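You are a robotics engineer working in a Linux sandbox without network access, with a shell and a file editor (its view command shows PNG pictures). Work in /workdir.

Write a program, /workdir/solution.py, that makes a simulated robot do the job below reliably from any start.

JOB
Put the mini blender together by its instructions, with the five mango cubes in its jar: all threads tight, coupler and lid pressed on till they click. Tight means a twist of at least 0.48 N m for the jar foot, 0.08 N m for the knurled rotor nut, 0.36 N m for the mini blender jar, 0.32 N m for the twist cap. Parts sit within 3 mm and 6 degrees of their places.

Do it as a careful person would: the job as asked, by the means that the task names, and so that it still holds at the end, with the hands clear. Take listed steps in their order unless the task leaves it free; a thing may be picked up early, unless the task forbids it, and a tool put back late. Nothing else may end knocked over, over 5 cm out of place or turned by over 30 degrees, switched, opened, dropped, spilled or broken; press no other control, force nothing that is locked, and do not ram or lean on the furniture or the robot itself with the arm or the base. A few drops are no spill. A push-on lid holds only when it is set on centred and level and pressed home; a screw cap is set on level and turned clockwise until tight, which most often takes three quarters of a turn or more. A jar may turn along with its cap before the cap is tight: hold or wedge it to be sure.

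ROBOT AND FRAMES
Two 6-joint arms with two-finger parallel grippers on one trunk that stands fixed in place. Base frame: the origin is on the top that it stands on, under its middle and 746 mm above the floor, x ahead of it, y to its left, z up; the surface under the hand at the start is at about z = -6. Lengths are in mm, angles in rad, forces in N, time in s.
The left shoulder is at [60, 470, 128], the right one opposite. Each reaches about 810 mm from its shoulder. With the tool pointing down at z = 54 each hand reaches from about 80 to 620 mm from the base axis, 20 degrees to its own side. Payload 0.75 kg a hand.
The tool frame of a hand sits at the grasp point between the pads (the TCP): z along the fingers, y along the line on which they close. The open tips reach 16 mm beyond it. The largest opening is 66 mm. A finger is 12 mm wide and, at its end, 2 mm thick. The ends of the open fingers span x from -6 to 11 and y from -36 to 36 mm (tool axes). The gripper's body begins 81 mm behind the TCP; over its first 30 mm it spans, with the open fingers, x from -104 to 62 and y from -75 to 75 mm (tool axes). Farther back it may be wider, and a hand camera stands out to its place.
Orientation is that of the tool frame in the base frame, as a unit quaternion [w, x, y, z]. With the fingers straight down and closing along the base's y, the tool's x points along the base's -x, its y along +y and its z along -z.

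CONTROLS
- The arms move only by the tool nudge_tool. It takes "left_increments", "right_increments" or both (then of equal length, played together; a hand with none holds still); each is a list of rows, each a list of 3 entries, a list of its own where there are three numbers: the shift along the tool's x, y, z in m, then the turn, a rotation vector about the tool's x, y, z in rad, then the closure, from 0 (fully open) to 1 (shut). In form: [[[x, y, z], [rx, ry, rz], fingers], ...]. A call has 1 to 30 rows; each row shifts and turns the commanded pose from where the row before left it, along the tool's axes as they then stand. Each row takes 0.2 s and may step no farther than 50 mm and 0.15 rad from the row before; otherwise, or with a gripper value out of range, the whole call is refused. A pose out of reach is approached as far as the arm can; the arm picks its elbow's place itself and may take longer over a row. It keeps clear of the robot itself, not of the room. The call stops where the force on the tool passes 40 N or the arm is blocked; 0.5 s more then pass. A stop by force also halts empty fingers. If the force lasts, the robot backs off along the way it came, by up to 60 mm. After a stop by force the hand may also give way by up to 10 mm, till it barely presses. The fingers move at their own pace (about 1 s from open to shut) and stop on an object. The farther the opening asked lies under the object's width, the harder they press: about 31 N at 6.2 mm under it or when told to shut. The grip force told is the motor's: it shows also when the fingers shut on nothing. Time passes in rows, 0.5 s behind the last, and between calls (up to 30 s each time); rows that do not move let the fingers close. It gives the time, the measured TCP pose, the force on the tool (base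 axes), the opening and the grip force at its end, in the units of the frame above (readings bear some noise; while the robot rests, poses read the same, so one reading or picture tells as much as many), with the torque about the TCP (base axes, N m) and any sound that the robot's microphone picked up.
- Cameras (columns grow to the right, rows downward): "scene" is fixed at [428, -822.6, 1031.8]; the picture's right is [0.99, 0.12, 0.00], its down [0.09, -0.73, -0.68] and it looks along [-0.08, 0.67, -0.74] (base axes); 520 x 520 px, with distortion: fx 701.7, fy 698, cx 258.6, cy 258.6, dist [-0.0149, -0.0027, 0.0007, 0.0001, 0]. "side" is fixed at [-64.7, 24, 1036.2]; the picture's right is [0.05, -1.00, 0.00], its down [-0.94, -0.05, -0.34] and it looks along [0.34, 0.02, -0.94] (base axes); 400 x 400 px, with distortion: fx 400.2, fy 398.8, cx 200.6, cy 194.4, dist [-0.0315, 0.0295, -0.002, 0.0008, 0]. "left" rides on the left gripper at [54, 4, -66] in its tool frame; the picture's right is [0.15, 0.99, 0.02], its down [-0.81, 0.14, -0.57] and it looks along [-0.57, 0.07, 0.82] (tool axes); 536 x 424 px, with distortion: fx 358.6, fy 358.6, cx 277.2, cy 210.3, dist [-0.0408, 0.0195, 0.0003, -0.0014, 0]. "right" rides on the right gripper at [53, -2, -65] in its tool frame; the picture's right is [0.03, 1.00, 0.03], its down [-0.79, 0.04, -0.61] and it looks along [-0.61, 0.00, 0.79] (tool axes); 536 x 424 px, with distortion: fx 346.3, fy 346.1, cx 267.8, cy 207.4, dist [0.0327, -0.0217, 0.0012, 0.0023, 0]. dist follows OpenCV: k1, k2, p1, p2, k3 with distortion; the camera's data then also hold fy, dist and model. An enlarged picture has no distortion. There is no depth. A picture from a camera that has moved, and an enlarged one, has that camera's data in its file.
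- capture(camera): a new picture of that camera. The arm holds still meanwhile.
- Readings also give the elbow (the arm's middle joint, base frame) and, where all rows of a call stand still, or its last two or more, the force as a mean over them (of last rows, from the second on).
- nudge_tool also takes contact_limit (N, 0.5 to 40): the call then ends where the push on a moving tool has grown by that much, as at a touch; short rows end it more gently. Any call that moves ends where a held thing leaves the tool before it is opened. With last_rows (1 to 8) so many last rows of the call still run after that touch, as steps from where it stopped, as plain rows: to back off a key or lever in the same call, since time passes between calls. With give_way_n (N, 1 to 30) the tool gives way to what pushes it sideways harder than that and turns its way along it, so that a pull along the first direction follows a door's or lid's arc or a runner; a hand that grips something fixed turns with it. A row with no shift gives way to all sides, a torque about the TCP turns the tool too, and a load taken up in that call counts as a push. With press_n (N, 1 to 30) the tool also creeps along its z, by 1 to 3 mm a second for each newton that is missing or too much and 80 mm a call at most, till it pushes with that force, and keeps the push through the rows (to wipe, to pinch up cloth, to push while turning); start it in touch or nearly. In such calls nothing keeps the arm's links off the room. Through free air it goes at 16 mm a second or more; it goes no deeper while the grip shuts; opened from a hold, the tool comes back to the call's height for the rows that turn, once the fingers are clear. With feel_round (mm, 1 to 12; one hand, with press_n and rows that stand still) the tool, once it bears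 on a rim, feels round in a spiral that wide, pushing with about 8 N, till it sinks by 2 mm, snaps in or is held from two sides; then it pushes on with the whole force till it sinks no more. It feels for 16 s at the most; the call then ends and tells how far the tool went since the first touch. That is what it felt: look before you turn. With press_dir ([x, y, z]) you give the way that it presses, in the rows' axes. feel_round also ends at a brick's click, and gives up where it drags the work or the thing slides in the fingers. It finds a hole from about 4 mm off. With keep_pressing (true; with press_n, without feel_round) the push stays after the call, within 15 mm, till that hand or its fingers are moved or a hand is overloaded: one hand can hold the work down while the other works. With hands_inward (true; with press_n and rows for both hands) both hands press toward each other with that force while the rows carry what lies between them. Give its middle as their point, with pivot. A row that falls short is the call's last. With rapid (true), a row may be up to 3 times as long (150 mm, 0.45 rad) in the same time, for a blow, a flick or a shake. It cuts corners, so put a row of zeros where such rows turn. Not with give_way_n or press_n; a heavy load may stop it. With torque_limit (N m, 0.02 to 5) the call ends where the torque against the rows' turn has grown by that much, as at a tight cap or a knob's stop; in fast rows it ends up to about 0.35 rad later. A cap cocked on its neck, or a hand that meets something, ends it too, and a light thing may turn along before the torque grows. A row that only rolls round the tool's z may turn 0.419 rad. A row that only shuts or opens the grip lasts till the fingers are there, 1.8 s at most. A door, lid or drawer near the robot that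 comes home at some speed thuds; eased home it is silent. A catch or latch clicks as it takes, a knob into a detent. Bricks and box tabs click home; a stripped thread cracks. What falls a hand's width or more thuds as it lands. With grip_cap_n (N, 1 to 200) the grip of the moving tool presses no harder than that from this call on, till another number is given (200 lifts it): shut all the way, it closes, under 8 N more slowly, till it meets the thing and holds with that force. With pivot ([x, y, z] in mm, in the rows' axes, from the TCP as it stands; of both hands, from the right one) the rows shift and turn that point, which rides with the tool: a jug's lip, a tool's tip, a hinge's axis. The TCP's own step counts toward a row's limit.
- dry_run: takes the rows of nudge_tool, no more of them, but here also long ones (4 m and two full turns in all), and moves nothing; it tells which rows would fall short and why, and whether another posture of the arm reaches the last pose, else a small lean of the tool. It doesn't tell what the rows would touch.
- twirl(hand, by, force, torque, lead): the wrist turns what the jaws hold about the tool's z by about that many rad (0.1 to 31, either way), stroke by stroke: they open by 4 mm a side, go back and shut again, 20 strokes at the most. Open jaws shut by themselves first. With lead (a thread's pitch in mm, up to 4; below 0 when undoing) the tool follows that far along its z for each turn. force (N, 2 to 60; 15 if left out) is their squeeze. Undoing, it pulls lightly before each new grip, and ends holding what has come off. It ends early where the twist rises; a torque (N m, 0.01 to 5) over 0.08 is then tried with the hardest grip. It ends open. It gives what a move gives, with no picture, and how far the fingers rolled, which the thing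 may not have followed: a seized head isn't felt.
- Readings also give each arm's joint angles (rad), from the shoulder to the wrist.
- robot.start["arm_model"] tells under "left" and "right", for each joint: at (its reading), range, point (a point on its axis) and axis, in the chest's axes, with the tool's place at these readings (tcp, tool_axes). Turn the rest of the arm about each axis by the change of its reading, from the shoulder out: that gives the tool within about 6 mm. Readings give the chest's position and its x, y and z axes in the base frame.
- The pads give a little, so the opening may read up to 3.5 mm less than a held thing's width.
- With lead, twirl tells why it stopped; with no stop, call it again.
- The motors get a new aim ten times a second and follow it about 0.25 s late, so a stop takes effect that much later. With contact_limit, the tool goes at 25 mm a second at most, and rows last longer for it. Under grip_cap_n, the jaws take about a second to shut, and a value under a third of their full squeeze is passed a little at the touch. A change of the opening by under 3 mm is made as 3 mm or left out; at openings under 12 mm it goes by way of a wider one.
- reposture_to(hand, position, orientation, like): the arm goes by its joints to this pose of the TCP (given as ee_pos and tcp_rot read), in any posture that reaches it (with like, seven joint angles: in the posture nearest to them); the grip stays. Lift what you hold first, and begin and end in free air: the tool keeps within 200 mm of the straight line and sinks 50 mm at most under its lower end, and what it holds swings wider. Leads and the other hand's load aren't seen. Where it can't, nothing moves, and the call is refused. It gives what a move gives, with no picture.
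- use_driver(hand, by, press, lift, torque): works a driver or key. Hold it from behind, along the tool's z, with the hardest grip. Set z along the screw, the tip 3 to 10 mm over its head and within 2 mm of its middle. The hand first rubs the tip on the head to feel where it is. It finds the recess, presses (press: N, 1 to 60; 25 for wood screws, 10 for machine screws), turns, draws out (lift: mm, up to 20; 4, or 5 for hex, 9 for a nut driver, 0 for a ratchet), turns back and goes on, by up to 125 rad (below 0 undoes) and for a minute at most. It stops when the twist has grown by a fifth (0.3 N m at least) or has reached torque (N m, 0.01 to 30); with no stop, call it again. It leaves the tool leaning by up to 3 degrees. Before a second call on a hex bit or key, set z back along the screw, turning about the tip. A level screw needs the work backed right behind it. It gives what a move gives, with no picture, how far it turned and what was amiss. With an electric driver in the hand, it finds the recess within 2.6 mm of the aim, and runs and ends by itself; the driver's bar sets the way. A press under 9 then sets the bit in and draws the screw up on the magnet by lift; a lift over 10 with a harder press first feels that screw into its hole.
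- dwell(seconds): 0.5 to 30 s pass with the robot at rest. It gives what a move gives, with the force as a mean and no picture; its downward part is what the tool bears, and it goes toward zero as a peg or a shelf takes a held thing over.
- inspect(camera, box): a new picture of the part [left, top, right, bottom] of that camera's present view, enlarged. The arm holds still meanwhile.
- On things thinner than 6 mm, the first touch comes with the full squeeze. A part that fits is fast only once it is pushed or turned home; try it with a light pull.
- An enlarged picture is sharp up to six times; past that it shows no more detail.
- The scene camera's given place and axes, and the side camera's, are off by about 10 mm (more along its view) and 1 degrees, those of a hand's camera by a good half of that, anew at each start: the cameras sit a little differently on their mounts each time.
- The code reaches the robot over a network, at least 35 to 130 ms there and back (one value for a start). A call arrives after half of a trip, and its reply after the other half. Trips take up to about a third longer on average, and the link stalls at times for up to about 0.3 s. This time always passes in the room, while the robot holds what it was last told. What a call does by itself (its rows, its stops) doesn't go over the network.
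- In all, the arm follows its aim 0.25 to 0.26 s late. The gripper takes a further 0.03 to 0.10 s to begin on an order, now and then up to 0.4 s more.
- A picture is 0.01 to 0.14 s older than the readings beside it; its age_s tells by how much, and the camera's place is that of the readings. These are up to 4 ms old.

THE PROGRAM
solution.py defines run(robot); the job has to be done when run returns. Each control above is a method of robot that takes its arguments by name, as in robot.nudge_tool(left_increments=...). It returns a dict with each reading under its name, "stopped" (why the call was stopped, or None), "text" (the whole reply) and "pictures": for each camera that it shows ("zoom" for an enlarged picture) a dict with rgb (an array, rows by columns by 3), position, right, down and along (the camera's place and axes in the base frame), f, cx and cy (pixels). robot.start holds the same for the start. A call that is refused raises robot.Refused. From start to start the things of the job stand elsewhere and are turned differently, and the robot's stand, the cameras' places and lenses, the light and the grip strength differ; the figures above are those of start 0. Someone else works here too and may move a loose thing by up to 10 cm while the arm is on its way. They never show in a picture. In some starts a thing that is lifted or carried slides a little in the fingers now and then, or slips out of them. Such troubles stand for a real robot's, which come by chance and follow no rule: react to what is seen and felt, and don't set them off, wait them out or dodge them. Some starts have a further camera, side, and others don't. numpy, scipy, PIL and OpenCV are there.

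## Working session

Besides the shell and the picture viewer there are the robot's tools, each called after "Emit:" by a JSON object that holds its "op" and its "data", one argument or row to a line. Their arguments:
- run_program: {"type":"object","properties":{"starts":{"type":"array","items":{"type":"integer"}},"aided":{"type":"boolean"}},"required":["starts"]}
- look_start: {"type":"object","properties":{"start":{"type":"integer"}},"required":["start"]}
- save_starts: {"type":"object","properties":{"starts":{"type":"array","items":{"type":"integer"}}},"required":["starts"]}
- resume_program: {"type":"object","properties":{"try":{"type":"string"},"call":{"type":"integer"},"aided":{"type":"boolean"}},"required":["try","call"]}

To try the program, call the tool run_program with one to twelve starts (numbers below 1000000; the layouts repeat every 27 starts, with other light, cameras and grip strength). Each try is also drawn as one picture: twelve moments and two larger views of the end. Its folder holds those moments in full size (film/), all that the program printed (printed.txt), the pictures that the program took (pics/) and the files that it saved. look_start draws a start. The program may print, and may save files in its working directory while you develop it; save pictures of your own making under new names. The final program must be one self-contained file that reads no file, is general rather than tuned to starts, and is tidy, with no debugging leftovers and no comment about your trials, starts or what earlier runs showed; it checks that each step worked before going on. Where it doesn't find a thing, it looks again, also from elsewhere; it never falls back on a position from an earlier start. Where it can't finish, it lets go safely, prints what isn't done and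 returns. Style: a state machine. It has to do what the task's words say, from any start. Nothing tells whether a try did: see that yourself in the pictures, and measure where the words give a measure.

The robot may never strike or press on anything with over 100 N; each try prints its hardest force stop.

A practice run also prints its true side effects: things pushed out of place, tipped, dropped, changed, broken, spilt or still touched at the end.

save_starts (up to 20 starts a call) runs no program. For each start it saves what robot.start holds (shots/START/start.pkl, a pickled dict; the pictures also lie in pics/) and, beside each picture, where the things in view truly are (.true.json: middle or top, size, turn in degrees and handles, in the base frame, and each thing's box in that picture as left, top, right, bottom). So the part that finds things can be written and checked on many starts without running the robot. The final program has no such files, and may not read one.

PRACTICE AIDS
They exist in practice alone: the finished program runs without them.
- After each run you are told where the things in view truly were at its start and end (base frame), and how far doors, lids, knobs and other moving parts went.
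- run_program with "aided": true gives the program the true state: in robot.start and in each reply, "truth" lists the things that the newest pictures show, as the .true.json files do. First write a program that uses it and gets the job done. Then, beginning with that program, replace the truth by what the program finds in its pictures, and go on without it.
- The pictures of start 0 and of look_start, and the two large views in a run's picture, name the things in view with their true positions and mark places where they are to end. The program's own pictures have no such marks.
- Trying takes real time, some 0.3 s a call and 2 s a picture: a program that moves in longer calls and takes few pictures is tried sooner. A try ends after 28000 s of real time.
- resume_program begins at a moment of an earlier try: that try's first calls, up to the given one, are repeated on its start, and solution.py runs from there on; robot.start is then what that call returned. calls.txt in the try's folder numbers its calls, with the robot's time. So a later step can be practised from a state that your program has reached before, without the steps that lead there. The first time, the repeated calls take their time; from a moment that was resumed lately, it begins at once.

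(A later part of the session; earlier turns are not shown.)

```bash
cd /workdir; ls; ls src tools old old/* exp; wc -l src/*; cat tools/build.sh
```

```text
exp
old
pics
runs
shots
solution.py
src
start0
tools
exp:
common.py
e1.py
e10.py
e11.py
e12.py
e13.py
e14.py
e15.py
e16.py
e17.py
e18.py
e19.py
e2.py
e20.py
e21.py
e22.py
e23.py
e24.py
e25.py
e26.py
e27.py
e28.py
e3.py
e4.py
e5.py
e6.py
e7.py
e8.py
e9.py

old:
src1
tools1

old/src1:
dev0.py
p00_head.py
p10_vision.py
p20_shapes.py
p30_arm.py
p40_survey.py

old/tools1:
build.sh
dev.py
geo.py
lib.py
mont.py
truth.py

src:
dev0.py
p00_head.py
p10_vision.py
p20_shapes.py
p30_arm.py
p40_survey.py

tools:
build.sh
dev.py
geo.py
lib.py
mont.py
truth.py
   63 src/dev0.py
  106 src/p00_head.py
  330 src/p10_vision.py
  219 src/p20_shapes.py
  207 src/p30_arm.py
  147 src/p40_survey.py
 1072 total
#!/bin/bash
# build.sh [main.py] : dev build with harness; no argument: final build
cd /workdir
if [ -n "$1" ]; then cat src/p[0-9]*.py tools/dev.py "$@" > solution.py; else cat src/p[0-9]*.py > solution.py; fi
python3 -m py_compile solution.py && rm -rf __pycache__
```

```bash
cd /workdir; cat src/p00_head.py src/p10_vision.py
```

```text
"""Assemble the mini blender with two arms, guided by the hand cameras."""
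from functools import lru_cache
from itertools import product
from typing import NamedTuple

import cv2
import numpy as np
from scipy.linalg import block_diag
from scipy.spatial import ConvexHull
from scipy.spatial.transform import Rotation

HANDS = ("left", "right")
X_AXIS, Y_AXIS, UP = np.eye(3)


# ---------------------------------------------------------------- geometry (mm, rad)

def rot(vector):
    return Rotation.from_rotvec(np.asarray(vector, float)).as_matrix()


def rotvec(matrix):
    return Rotation.from_matrix(matrix).as_rotvec()


def unit(vector):
    return vector / (np.linalg.norm(vector, axis=-1, keepdims=True) + 1e-12)


def wrap(angle, period=2 * np.pi):
    return (angle + period / 2) % period - period / 2


def bearing(vector):
    return np.arctan2(vector[1], vector[0])


def heading(angle):
    return np.array([np.cos(angle), np.sin(angle), 0.0])


def pose(rotation=None, position=(0, 0, 0)):
    frame = np.eye(4)
    frame[:3, 3] = position
    if rotation is not None:
        frame[:3, :3] = rotation
    return frame


def inverse(frame):
    return pose(frame[:3, :3].T, -frame[:3, :3].T @ frame[:3, 3])


def apply(frame, points):
    return np.asarray(points, float) @ frame[:3, :3].T + frame[:3, 3]


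def shift(x=0.0, y=0.0, z=0.0):
    return pose(None, (x, y, z))


def spin(angle):
    return pose(rot(angle * UP))


def motion(twist):
    """The small motion with this shift and rotation vector."""
    return pose(rot(twist[3:]), twist[:3])


def twist_of(frame):
    return np.r_[frame[:3, 3], rotvec(frame[:3, :3])]


def swing(start, end):
    """The shortest rotation that takes one direction to another."""
    normal = np.cross(start, end)
    return rot(unit(normal) * np.arctan2(np.linalg.norm(normal), start @ end))


def turned(frame, centre, angle):
    """A pose turned clockwise about the upright axis through a point."""
    return shift(*centre) @ spin(-angle) @ shift(*-centre) @ frame


def raised(frame, height):
    return shift(z=height) @ frame


def apart(first, second):
    """The level distance between two points."""
    return np.hypot(first[0] - second[0], first[1] - second[1])


def ball(centre, radius):
    return centre + radius * np.vstack([np.eye(3), -np.eye(3)])


def tilt_of(frame):
    return np.arccos(np.clip(frame[2, 2], -1, 1))


def upright(frame):
    return pose(swing(frame[:3, 2], UP) @ frame[:3, :3], frame[:3, 3])


# ---------------------------------------------------------------- fitting shapes to pictures

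# What an edge looks like: the colour channel that grows across it, from inside to outside.
LIGHTER, REDDER, WARMER = np.eye(3)
ANY = np.zeros(3)
OPPONENT = np.array([[1 / 3, 1, 0.5], [1 / 3, -1, 0.5], [1 / 3, 0, -1]], np.float32)


class View:
    """A picture with its camera; frame is where the camera is believed to be."""

    def __init__(self, picture):
        self.rgb = picture["rgb"]
        axes = np.array([picture["right"], picture["down"], picture["along"]]).T
        self.frame = pose(rot(rotvec(axes)), picture["position"])
        self.focal = np.array([picture["f"], picture.get("fy", picture["f"])])
        self.centre = np.array([picture["cx"], picture["cy"]])
        self.dist = np.asarray(picture.get("dist", np.zeros(5)), float)
        self.size = np.array(self.rgb.shape[1::-1])
        self.blockers = []                  # bodies that hide things, with their poses
        self.colours = self.rgb.astype(np.float32) + 20
        self._blurred = {}

    @property
    def eye(self):
        return self.frame[:3, 3]

    def pixels(self, points):
        local = (points - self.eye) @ self.frame[:3, :3]
        depth = np.maximum(local[..., 2], 1.0)
        x, y = local[..., 0] / depth, local[..., 1] / depth
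        k1, k2, p1, p2, k3 = self.dist
        r2 = np.minimum(x * x + y * y, 2.0)
        gain = 1 + r2 * (k1 + r2 * (k2 + r2 * k3))
        flat = [x * gain + 2 * p1 * x * y + p2 * (r2 + 2 * x * x),
                y * gain + 2 * p2 * x * y + p1 * (r2 + 2 * y * y)]
        return np.stack(flat, -1) * self.focal + self.centre

    def on_level(self, pixel, height):
        """Where the ray through a pixel meets a level plane."""
        flat = (np.asarray(pixel, float) - self.centre) / self.focal
        flat = cv2.undistortPoints(flat.reshape(1, 1, 2), np.eye(3), self.dist).ravel()
        ray = self.frame[:3, :3] @ np.r_[flat, 1]
        return self.eye + ray * (height - self.eye[2]) / ray[2]

    def density(self, point):
        """Pixels per millimetre at a point."""
        return self.focal[0] / max((point - self.eye) @ self.frame[:3, 2], 30.0)

    def holds(self, pixels, margin=2):
        return np.all((pixels > margin) & (pixels < self.size - 1 - margin), axis=-1)

    def sees(self, points):
        clear = self.holds(self.pixels(points))
        for body, frame in self.blockers:
            back = inverse(frame)
            clear &= ~body.hides(apply(back, points), apply(back, self.eye))
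        return clear

    def sample(self, pixels, blur):
        """The colour channels at an array of pixels (rows by columns by 2)."""
        step = round(2 * np.log2(max(blur, 0.7)))
        if step not in self._blurred:
            self._blurred[step] = cv2.GaussianBlur(self.colours, (0, 0), 2 ** (step / 2))
        return cv2.remap(self._blurred[step], np.clip(pixels, -9, 9999).astype(np.float32), None,
                         cv2.INTER_LINEAR, borderMode=cv2.BORDER_REPLICATE)


class Block:
    """A convex body: the planes of its faces, and points spread over its skin."""

    def __init__(self, corners, margin=0.0):
        hull = ConvexHull(corners)
        self.faces = np.unique(hull.equations.round(6), axis=0) - [0, 0, 0, margin]
        pairs = {tuple(sorted((face[k], face[k - 1]))) for face in hull.simplices for k in range(3)}
        self.skin = np.vstack([np.linspace(start, end, int(np.linalg.norm(end - start) / 14) + 2)
                               for start, end in hull.points[sorted(pairs), :]])

    def hides(self, points, eye):
        outside = points @ self.faces[:, :3].T + self.faces[:, 3]
        rate = (eye - points) @ self.faces[:, :3].T + 1e-9
        enter = np.where(rate < 0, -outside / rate, 0).max(1)
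        leave = np.where(rate > 0, -outside / rate, 1).min(1)
        return np.maximum(enter, 0) < leave


def silhouette(corners, eye, count=64):
    """Points and tangents along the outline of a convex body."""
    ray = unit(eye - corners.mean(0))
    flat = (corners - eye) @ swing(UP, ray)
    flat = flat[:, :2] / -flat[:, 2:]
    order = ConvexHull(flat).vertices
    order = np.r_[order, order[0]]
    way = np.r_[0, np.linalg.norm(np.diff(flat[order], axis=0), axis=1).cumsum()]
    share, index = np.modf(np.interp((np.arange(count) + 0.5) / count * way[-1], way, np.arange(len(way))))
    start, end = corners[order[index.astype(int)]], corners[order[index.astype(int) + 1]]
    return start + share[:, None] * (end - start), unit(end - start)


class Shape(NamedTuple):
    """The edges of a part that stands on its origin, with z up.

    walls:    (r, z, r, z) stretches of its round section, which hide edges behind them
    rings:    (r, z, look) circles
    flanks:   (r, z, r, z, look) stretches of wall whose outline shows
    lines:    (start, end, look) straight edges; outside is to their right, seen from above
    rods:     (start, end, radius, look) round bars whose outline shows
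    lumps:    (corners, look) convex bodies whose outline shows
    period:   the turn after which it looks the same again, unless it is round
    enough:   the share of its edges that a picture has to bear out
    """

    walls: tuple = ()
    rings: tuple = ()
    flanks: tuple = ()
    lines: tuple = ()
    rods: tuple = ()
    lumps: tuple = ()
    period: float = 0.0
    enough: float = 0.55
    scale: float = 1.0

    def sized(self, scale):
        return self._replace(scale=scale)

    def hides(self, points, eye):
        points, eye = points / self.scale, eye / self.scale
        hidden = np.zeros(len(points), bool)
        ray = unit(eye - points)
        for r0, z0, r1, z1 in self.walls:
            z1 += 1e-3 * (z1 == z0)
            slope = (r1 - r0) / (z1 - z0)
            radius, growth = r0 + slope * (points[:, 2] - z0), slope * ray[:, 2]
            a = (ray[:, :2] ** 2).sum(1) - growth ** 2 + 1e-12
            b = (points[:, :2] * ray[:, :2]).sum(1) - radius * growth
            square = b * b - a * ((points[:, :2] ** 2).sum(1) - radius ** 2)
            for sign in (-1, 1):
                way = (-b + sign * np.sqrt(np.abs(square))) / a
                z = points[:, 2] + way * ray[:, 2]
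                hidden |= (square > 0) & (way > 0.8) & ((z - z0) * (z - z1) <= 0)
        return hidden

    def edges(self, eye):
        """Points on the edges seen from the eye: positions, tangents, looks and edge numbers."""
        lines, near = list(self.lines), eye / self.scale
        pieces = [(*silhouette(corners, near), look) for corners, look in self.lumps]
        for r, z, look in self.rings:
            angle = np.linspace(0, 2 * np.pi, int(np.clip(20 * np.sqrt(r), 24, 130)), endpoint=False)
            cos, sin = np.cos(angle), np.sin(angle)
            pieces.append((np.c_[r * cos, r * sin, z + 0 * cos], np.c_[-sin, cos, 0 * cos], look))
        for r0, z0, r1, z1, look in self.flanks:
            ratio = (r0 + (r1 - r0) * (near[2] - z0) / (z1 - z0)) / (np.hypot(*near[:2]) + 1e-9)
            for side in (-1, 1) if abs(ratio) < 0.8 else ():
                out = heading(bearing(near) + side * np.arccos(ratio))
                lines.append((*[r0 * out + z0 * UP, r1 * out + z1 * UP][::side], look))
        for start, end, radius, look in self.rods:
            out = radius * unit(np.cross(np.subtract(end, start), near - start))
            lines += [(start + out, end + out, look), (end - out, start - out, look)]
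        for start, end, look in lines:
            run = np.subtract(end, start, dtype=float)
            count = int(np.clip(np.linalg.norm(run), 3, 24))
            along = (np.arange(count)[:, None] + 1) / (count + 1)
            pieces.append((start + along * run, np.tile(unit(run), (count, 1)), look))
        number = np.repeat(np.arange(len(pieces)), [len(piece[0]) for piece in pieces])
        points = np.vstack([piece[0] for piece in pieces]) * self.scale
        tangents = np.vstack([piece[1] for piece in pieces])
        looks = np.array([piece[2] for piece in pieces])[number]
        shown = ~self.hides(points, eye)
        return points[shown], tangents[shown], looks[shown], number[shown]

    @property
    def points(self):
        return self._replace(walls=()).edges(1e3 * UP)[0]

    @property
    def radius(self):
        return np.hypot(*self.points[:, :2].T).max()

    def turns(self, step):
        """Turns about z that try all the ways it can stand, moving its edges by about this step."""
        count = int(self.period * self.radius / step) + 1
        return [spin(self.period * k / count) for k in range(count)]


class Trace:
    """The visible edges of a shape at a pose, as they fall in a view."""

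    def __init__(self, view, shape, frame, most=2000):
        edges = shape.edges(apply(inverse(frame), view.eye))
        shown = view.sees(apply(frame, edges[0]))
        thinned = np.flatnonzero(shown)[::shown.sum() // most + 1]
        self.local, tangents, self.looks, self.number = (column[thinned] for column in edges)
        self.view, self.frame, self.share = view, frame, shown.mean()
        self.points = apply(frame, self.local)
        self.pixels = view.pixels(self.points)
        ahead = unit(view.pixels(apply(frame, self.local + 0.1 * tangents)) - self.pixels)
        self.normals = np.c_[-ahead[:, 1], ahead[:, 0]]

    def rates(self):
        """How far each edge point moves outward in the picture per unit of the shape's twist."""
        steps = [axis + 0 * self.local for axis in np.eye(3)] + [np.cross(axis, self.local) for axis in np.eye(3)]
        moved = self.view.pixels(apply(self.frame, self.local + 1e-3 * np.array(steps)))
        return 1e3 * ((moved - self.pixels) * self.normals).sum(2).T

    def contrast(self, change):
        """The strength of colour changes (edge points by any by 3) as each edge expects them."""
        signed = np.einsum("nkc,nc->nk", change, self.looks)
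        return np.where(self.looks.any(1)[:, None], signed, np.linalg.norm(change, axis=2))

    def nearest_edges(self, reach, faint):
        """For each point the offset of the likeliest edge within reach (px), and its weight."""
        step = max(0.5, reach / 10)
        offsets = np.arange(-round(reach / step) - 2, round(reach / step) + 3) * step
        colours = self.view.sample(self.pixels[:, None] + offsets[:, None] * self.normals[:, None], step)
        change = np.gradient(colours, axis=1) / colours.mean(1, keepdims=True) @ OPPONENT * max(1, 1 / step)
        mixed = 2 * change
        for way in (-1, 1):
            joined = np.roll(self.number, way) == self.number
            mixed += np.where(joined[:, None, None], np.roll(change, way, 0), change)
        strength = self.contrast(mixed / 4)
        before, here, after = strength[:, :-2], strength[:, 1:-1], strength[:, 2:]
        merit = np.sqrt(np.maximum(here, 0)) * (here >= before) * (here >= after)
        merit *= np.exp(-(offsets[1:-1] / reach) ** 2)
        best = np.arange(len(merit)), merit.argmax(1)
        bend = np.maximum(2 * here[best] - before[best] - after[best], 1e-9)
        fine = np.clip((after[best] - before[best]) / (2 * bend), -0.5, 0.5)
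        weight = (merit[best] > 0) * here[best] ** 2 / (here[best] ** 2 + faint ** 2)
        return offsets[1:-1][best[1]] + fine * step, weight

    def agreement(self, shifts, blur, faint):
        """How well the edges match the picture (up to 1) with the shape moved by each shift."""
        pixels = self.view.pixels(self.points[:, None] + shifts)
        across = self.normals[:, None] * max(blur, 1.0)
        along = across[..., ::-1] * [1, -1]
        ratios = (self.view.sample(pixels + way, blur) / self.view.sample(pixels - way, blur) for way in (across, along))
        out, side = (self.contrast(np.log(ratio) @ OPPONENT) / 2 for ratio in ratios)
        match = (out * np.abs(out) - side ** 2 * ~self.looks.any(1)[:, None]) / (out ** 2 + side ** 2 + faint ** 2)
        return (match * self.view.holds(pixels)).mean(0)


class Estimate:
    """A pose, and the covariance of its shift and turn along the base's axes."""

    def __init__(self, frame, doubt, support=0.0):
        self.frame = frame
        self.doubt = np.diag(np.square(doubt, dtype=float)) if np.ndim(doubt) == 1 else doubt
        self.support = support              # the share of edges that bear it out

    @property
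    def place(self):
        return self.frame[:3, 3]

    def refined(self, other):
        """This estimate and another one together; the turn about z is the other's."""
        lean = swing(self.frame[:3, 2], other.frame[:3, 2])
        gain = self.doubt @ np.linalg.inv(self.doubt + other.doubt)
        step = gain @ np.r_[other.place - self.place, rotvec(lean)]
        frame = pose(rot(step[3:] * [1, 1, 0]) @ lean.T @ other.frame[:3, :3], self.place + step[:3])
        return Estimate(frame, self.doubt - gain @ self.doubt, other.support)


def rotated(doubt, axes):
    return block_diag(axes, axes) @ doubt @ block_diag(axes, axes).T


def fit(view, shape, guess, spread, reach=3.0, anchor=None, faint=0.006):
    """Pull a shape onto the edges within reach (mm); spread is how far its twist may stray from the anchor.

    Returns its pose, the information matrix of that, the share of edges found, and the edges."""
    frame, anchor = guess, guess if anchor is None else anchor
    prior = np.diag(1 / np.square(spread))
    for remaining in (1, 0.8, 0.6, 0.4, 0.25, 0.15, 0, 0):
        trace = Trace(view, shape, frame)
        if len(trace.points) < 20 or trace.share < 0.2:
            return guess, np.zeros((6, 6)), 0.0, trace
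        density = view.density(trace.points.mean(0))
        span = max(remaining * reach * density, 0.5 * density, 2.0)
        offset, weight = trace.nearest_edges(span, faint)
        rates, strayed, step = trace.rates(), twist_of(inverse(anchor) @ frame), np.zeros(6)
        for width in (1.0, 0.6, 0.4, 0.3):
            agree = weight / (1 + ((offset - rates @ step) / (width * span)) ** 2) ** 2
            weighted = rates.T * agree / (0.5 * span) ** 2
            step = np.linalg.solve(weighted @ rates + prior, weighted @ offset - prior @ strayed)
        frame = frame @ motion(step)
    return frame, weighted @ rates, np.mean(weight * (np.abs(offset - rates @ step) < 0.4 * span)), trace


def grid(radius, step):
    """Points of a square grid within a circle."""
    line = np.arange(-(radius // step), radius // step + 1) * step
    points = np.stack(np.meshgrid(line, line, [0]), -1).reshape(-1, 3)
    return points[np.linalg.norm(points, axis=1) <= radius]


def search(view, shape, guesses, shifts, step, faint=0.01, count=3):
    """The best few poses among the guesses moved by the shifts, with their scores."""
    found = []
    for guess in guesses:
        trace = Trace(view, shape, guess, 160)
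        if len(trace.points) < 12:
            continue
        blur = 0.6 * step * view.density(trace.points.mean(0))
        score = np.concatenate([trace.agreement(chunk, blur, faint)
                                for chunk in np.array_split(shifts, len(shifts) // 2000 + 1)])
        for _ in range(count):
            best = score.argmax()
            found.append((score[best], shift(*shifts[best]) @ guess))
            score[np.linalg.norm(shifts - shifts[best], axis=1) < 2.5 * step] = -1
    return sorted(found, key=lambda item: -item[0])[:count]


def match(view, shape, guess, radius, tilt=0.01, any_turn=False):
    """The best estimate for a shape within a radius (mm) and a tilt (rad) of a guess."""
    step = max(1, radius / 12)
    guesses = [guess @ turn for turn in shape.turns(3 * step)] if any_turn else [guess]
    starts = [start for _, start in search(view, shape, guesses, grid(radius, step) @ view.frame[:3, :3].T, step)]
    spread = [radius, radius, radius, tilt, tilt, 0.15 if shape.period else 1e-4]
    fits = [fit(view, shape, start, spread, 2 * step, pose(start[:3, :3], guess[:3, 3])) for start in starts + [guess]]
    frame, information, support, trace = max(fits, key=lambda found: found[2])
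    if not support:
        return Estimate(guess, spread)
    doubt = 4 * np.linalg.inv(information + np.diag(1 / np.square(spread)))
    lever, height = np.eye(6), trace.local[:, 2].mean()
    lever[0, 4], lever[1, 3] = -height, height
    doubt = rotated(doubt + lever @ np.diag([0.3, 0.3, 0.4, 0.004, 0.004, 0.01]) ** 2 @ lever.T, frame[:3, :3])
    misjudged_size = (frame[:3, 3] - view.eye) * 0.17 / shape.radius
    doubt[:3, :3] += np.outer(misjudged_size, misjudged_size)
    return Estimate(frame, doubt, support)
```

```bash
cd /workdir; cat src/p20_shapes.py
```

```text
# ---------------------------------------------------------------- the hand

OPENING = 66.0
TIP = np.array([3.8, 0.0, 16.0])            # between the fingertips, in the tool frame


def tool_axes(yaw, lean=0.0):
    """Fingers down and closing level, the camera looking toward yaw, the tips swung that way by lean."""
    return rot(yaw * UP) @ rot(-lean * Y_AXIS) @ np.diag([-1.0, 1.0, -1.0])


def tool_at(tip, axes):
    return pose(axes, tip - axes @ TIP)


def backed(tool, way=40.0):
    return tool @ shift(z=-way)


def cuboid(low, high):
    return np.stack(np.meshgrid(*zip(low, high)), -1).reshape(-1, 3).astype(float)


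def drum(radius, bottom, top, sides=48):
    return np.array([radius * heading(2 * np.pi * k / sides) + z * UP for k in range(sides) for z in (bottom, top)])


def finger_corners(opening, side):
    """One finger in the tool frame: four corners for each section, from its tip to its root."""
    sections = [(16, -1.1, 8.65, -0.25, 1.3), (-24, -16.2, 16.75, 4.1, 18.7), (-55, -27, 26, 6, 29),
                (-80, -16, 22, 6, 28)]
    return np.array([(x, side * (y + opening / 2), z) for z, x0, x1, y0, y1 in sections
                     for x, y in ((x0, y0), (x1, y0), (x1, y1), (x0, y1))])


def fingers_outline(opening):
    """The fingers' outline as the hand's own camera sees it."""
    lines = []
    for side in (1, -1):
        chain = finger_corners(opening, side)[[6, 2, 1, 0, 4]][::side]
        lines += [(start, end, LIGHTER) for start, end in zip(chain, chain[1:])]
    return Shape(lines=lines)


@lru_cache(maxsize=None)
def fingers(opening):
    return [Block(finger_corners(opening, side), 1.0) for side in (1, -1)]


def spread_in_bore(radius, depth, lean, farthest=40.0):
    """How far ahead of a bore's axis the fingertips have most room at a depth, and the opening that fills it."""
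    corners = finger_corners(0, 1)
    outer = (np.linspace(corners[[2, 3]], corners[[6, 7]], 41), np.linspace(corners[[6, 7]], corners[[10, 11]], 32))
    points = (np.vstack(outer).reshape(-1, 3) - TIP) @ tool_axes(0, lean).T
    points = points[points[:, 2] < depth]
    ahead = np.linspace(-farthest, farthest, 161)
    room = (np.sqrt(np.maximum(radius ** 2 - (points[:, 0] + ahead[:, None]) ** 2, 0)) - points[:, 1]).min(1)
    return ahead[room.argmax()], 2 * room.max()


HAND_BODY = [Block(cuboid((-20, -76, -106), (36, 76, -80))),        # the fingers' rail
             Block(cuboid((-108, -23, -134), (-28, 23, -92))),      # the housing on its back
             Block(cuboid((30, -12, -92), (64, 12, -68))),          # the camera
             Block(cuboid((-32, -32, -235), (28, 32, -106)))]       # the wrist


# ---------------------------------------------------------------- the parts at their mean size

TRAY, BOARD, RACK = 4.0, 11.5, 27.9         # what they lie on, above the table


class Grip(NamedTuple):
    """A way to take a part, with the fingers closing along its y or spreading in a bore."""

    width: float                            # of what lies between the fingers, or of the bore
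    tip: float                              # the fingertips' height on the part
    top: float                              # the upper edge of the gripped faces
    yaws: tuple = tuple(range(0, 360, 5))   # the turns of the hand about the part that will do, in degrees
    aside: float = 0.0                      # how far from the part's axis it is taken
    spare: float = 14.0                     # the room left for the fingers to come in
    force: float = 200.0
    inside: bool = False
    least_lean: float = -1.0

    def hold(self, lean, scale):
        """The tool's pose on the part, and the opening that it is held with."""
        tip = self.tip * scale + 4.9 * abs(np.sin(lean))
        depth = self.top * scale - tip
        ahead, opening = depth / 2 * np.tan(lean), self.width * scale
        if self.inside:
            ahead, opening = spread_in_bore(opening / 2, depth, lean)
        return tool_at(np.array([ahead, self.aside * scale, tip]), tool_axes(0, lean)), opening

    def loosened(self, opening):
        return float(np.clip(opening + (-self.spare if self.inside else self.spare), 0, OPENING))

    def holds(self, opening, expected):
        if self.inside:
            return expected - 9 < opening < min(expected + 9, OPENING - 0.7)
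        return max(expected - 4.5, 2.5) < opening < expected + 3


class Part:
    """A kind of part. Heights are those of its bottom.

    seat:    above the base's bottom, once it is home
    rests:   above that, when it is set in but not yet fastened
    entry:   above that, when it has missed its opening
    levels:  above the table, where it may lie at first
    twist:   the torque (N m) that makes it tight, with some to spare
    turn:    about how far (rad) it has to be turned
    carries: whether the next parts are lined up by it
    """

    def __init__(self, name, shape, outline, grips=(), seat=0.0, rests=0.0, entry=0.0, levels=(TRAY,),
                 fastening="lay", twist=0.0, turn=0.0, carries=False):
        self.name, self.shape, self.grips, self.levels = name, shape, grips, levels
        self.body, self.height = Block(outline), outline[:, 2].max()
        self.reach = np.hypot(*outline[:, :2].T).max()
        self.seat, self.rests, self.entry = seat, rests, entry
        self.fastening, self.twist, self.turn, self.carries = fastening, twist, turn, carries


def section(*corners):
    return [start + end for start, end in zip(corners, corners[1:])]


def strip(start, end, half_width, heights, turn=0.0, sides=(0, 1, 2, 3)):
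    """The sides of a rectangle that runs outward along x, turned about z."""
    corners = apply(spin(turn), [(start, -half_width, heights[0]), (end, -half_width, heights[1]),
                                 (end, half_width, heights[1]), (start, half_width, heights[0])])
    return [(corners[i], corners[(i + 1) % 4], ANY) for i in sides]


def rounded(low, high, radius):
    """The corners of a cuboid with rounded edges."""
    out = unit(np.array(list(product((-1, -0.5, -0.01, 0.01, 0.5, 1), repeat=3))))
    return np.where(out > 0, np.subtract(high, radius), np.add(low, radius)) + radius * out


BASE = Part(
    "base",
    Shape(walls=section((0, 84.6), (35.9, 84.6), (37.9, 96.2), (43.8, 96.2), (45.1, 84.6), (52, 83), (58, 72),
                        (61.7, 55), (67.3, 18), (67.3, 8)),
          rings=[(43.8, 96.2, ANY), (37.9, 96.2, ANY), (45.1, 84.6, LIGHTER), (35.9, 84.6, -LIGHTER),
                 (3.65, 92.1, REDDER), (67.3, 8, ANY)]),
    np.vstack([drum(78, 0, 55, 12), drum(48, 0, 97, 12)]), carries=True)
COUPLER = Part(
    "coupler",
    Shape(walls=section((0, 11.9), (12.5, 11.9), (12.5, 0)),
          rings=[(12.5, 11.9, ANY), (12.5, 0, ANY)],
          lines=[line for k in range(6) for line in strip(5.35, 11.95, 1.37, (15.25, 15.25), k * np.pi / 3)],
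          period=np.pi / 3),
    drum(13, 0, 15.3, 12), [Grip(25, 4.5, 11.9)], seat=85.3, rests=1.2, entry=6.8, fastening="press")
FOOT = Part(
    "jar foot",
    Shape(walls=section((0, 50), (2.9, 49), (2.9, 25), (7.4, 25), (7.4, 22.2), (37, 22.2), (37, 33), (38.8, 37.5),
                        (41.1, 37.5), (40.5, 17), (35.6, 11), (35.6, 0)),
          rings=[(41.1, 37.5, ANY), (38.8, 37.5, ANY), (29, 22.2, -LIGHTER), (7.4, 25, ANY), (40.5, 17, ANY),
                 (35.6, 0, LIGHTER)],
          flanks=[(2.9, 27, 2.9, 48, ANY)]),
    np.vstack([drum(42, 0, 37.5, 12), [(0, 0, 50)]]), [Grip(76, 24.5, 37.5, inside=True, least_lean=0.4)],
    seat=85.3, rests=1.4, entry=10.9, fastening="screw", twist=0.62, turn=1.9, carries=True)
ROTOR = Part(
    "rotor",
    Shape(walls=section((3.3, 15.4), (8.7, 15.4), (8.7, 0)),
          rings=[(8.7, 15.4, ANY), (3.3, 15.4, LIGHTER)],
          lines=[line for turn in (0, np.pi) for line in strip(8.7, 24.3, 3.55, (8.6, 13.8), turn, (0, 1, 2))
                 + strip(8.7, 25.8, 3.55, (2.2, 2.2), turn + np.pi / 2, (0, 1, 2))],
          period=np.pi),
    drum(26, 0, 15.4, 12), [Grip(17.4, 5.5, 15.4, (0, 20, 160, 180, 200, 340))], seat=112.4, entry=23.5)
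NUT = Part(
    "rotor nut",
    Shape(walls=section((0, 15.9), (5.2, 15.9), (8.9, 13.3), (9.1, 0)),
          rings=[(8.9, 13.3, ANY), (5.2, 15.9, ANY), (9.1, 0, ANY)],
          flanks=[(9.1, 0, 8.9, 13.3, ANY)]),
    drum(9.5, 0, 15.9, 12), [Grip(18.2, 4, 13.3, force=27)], seat=128, rests=6.3, entry=8.3, levels=(TRAY, BOARD),
    fastening="screw", twist=0.12, turn=43)
RING = Part(
    "sealing ring",
    Shape(walls=section((30.1, 0), (30.1, 4), (36.2, 4), (36.2, 0)),
          rings=[(36.2, 4, ANY), (36.2, 0, -WARMER), (30.1, 4, ANY), (30.1, 0, WARMER)]),
    drum(37, 0, 4, 12), [Grip(6.1, -1, 4, (75, 90, 105, 255, 270, 285), aside=33.2, spare=9)],
    seat=109.1, rests=17, entry=17, levels=(RACK, TRAY))
JAR = Part(
    "jar",
    Shape(rings=[(44.25, 130, -LIGHTER), (41.35, 130, LIGHTER), (35.6, 0, ANY), (32.5, 0, ANY)],
          flanks=[(42.2, 40, 44.25, 128, ANY)],
          rods=[((47, 0, 113), (62, 0, 113), 6, LIGHTER), ((76.4, 0, 98), (76.4, 0, 72), 6, LIGHTER),
                ((62, 0, 55.3), (47, 0, 55.3), 6, LIGHTER)],
          period=2 * np.pi, enough=0.35),
    np.vstack([drum(45, 0, 130, 12), cuboid((70, -6, 50), (83, 6, 119))]),
    [Grip(82.4, 103, 130, spare=16, inside=True)],
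    seat=113.1, rests=3.3, entry=9.7, fastening="screw", twist=0.48, turn=5.4, carries=True)
CUBE = Part(
    "mango cube",
    Shape(lumps=[(rounded((-10.2, -10.2, 0), (10.2, 10.2, 20.4), 2.8), -(REDDER + WARMER) / 1.4)],
          period=np.pi / 2),
    cuboid((-10.4, -10.4, 0), (10.4, 10.4, 20.7)), [Grip(20.5, 7, 20.7, (0, 90, 180, 270), force=4)],
    seat=JAR.seat + JAR.height, levels=(BOARD, TRAY, 0.0), fastening="fill")
LID = Part(
    "lid",
    Shape(walls=section((21.9, 5), (21.9, 30.8), (26.5, 30.8), (26.8, 14.4), (47.13, 14.4), (47.13, 9.9), (40, 9.9),
                        (40, 0)),
          rings=[(47.13, 14.4, ANY), (47.13, 9.9, LIGHTER), (26.5, 30.8, ANY), (21.9, 30.8, ANY), (26.8, 14.4, ANY)]),
    np.vstack([drum(48, 0, 14.4, 12), drum(27, 0, 30.8, 12)]), [Grip(53, 17.5, 30.8)],
    seat=233.6, rests=1.5, entry=9.5, fastening="press", carries=True)
CAP = Part(
    "twist cap",
    Shape(lumps=[(drum(25, 10.3, 13.5), -LIGHTER), (drum(19.9, 0, 10.3), -LIGHTER),
                 (rounded((-20, -3.8, 13.5), (20, 3.8, 26.8), 1.2), -LIGHTER)],
          period=np.pi, enough=0.45),
    np.vstack([drum(25.5, 0, 13.5, 12), cuboid((-20, -4, 13), (20, 4, 26.8))]),
    [Grip(7.6, 15.5, 26.8, (0, 180)), Grip(39.5, 15.5, 26.8, (90, 270), spare=12)],
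    seat=254.8, rests=3, entry=9.6, fastening="screw", twist=0.44, turn=1.7)

STEPS = [COUPLER, FOOT, ROTOR, NUT, RING, JAR] + [CUBE] * 5 + [LID, CAP]
```

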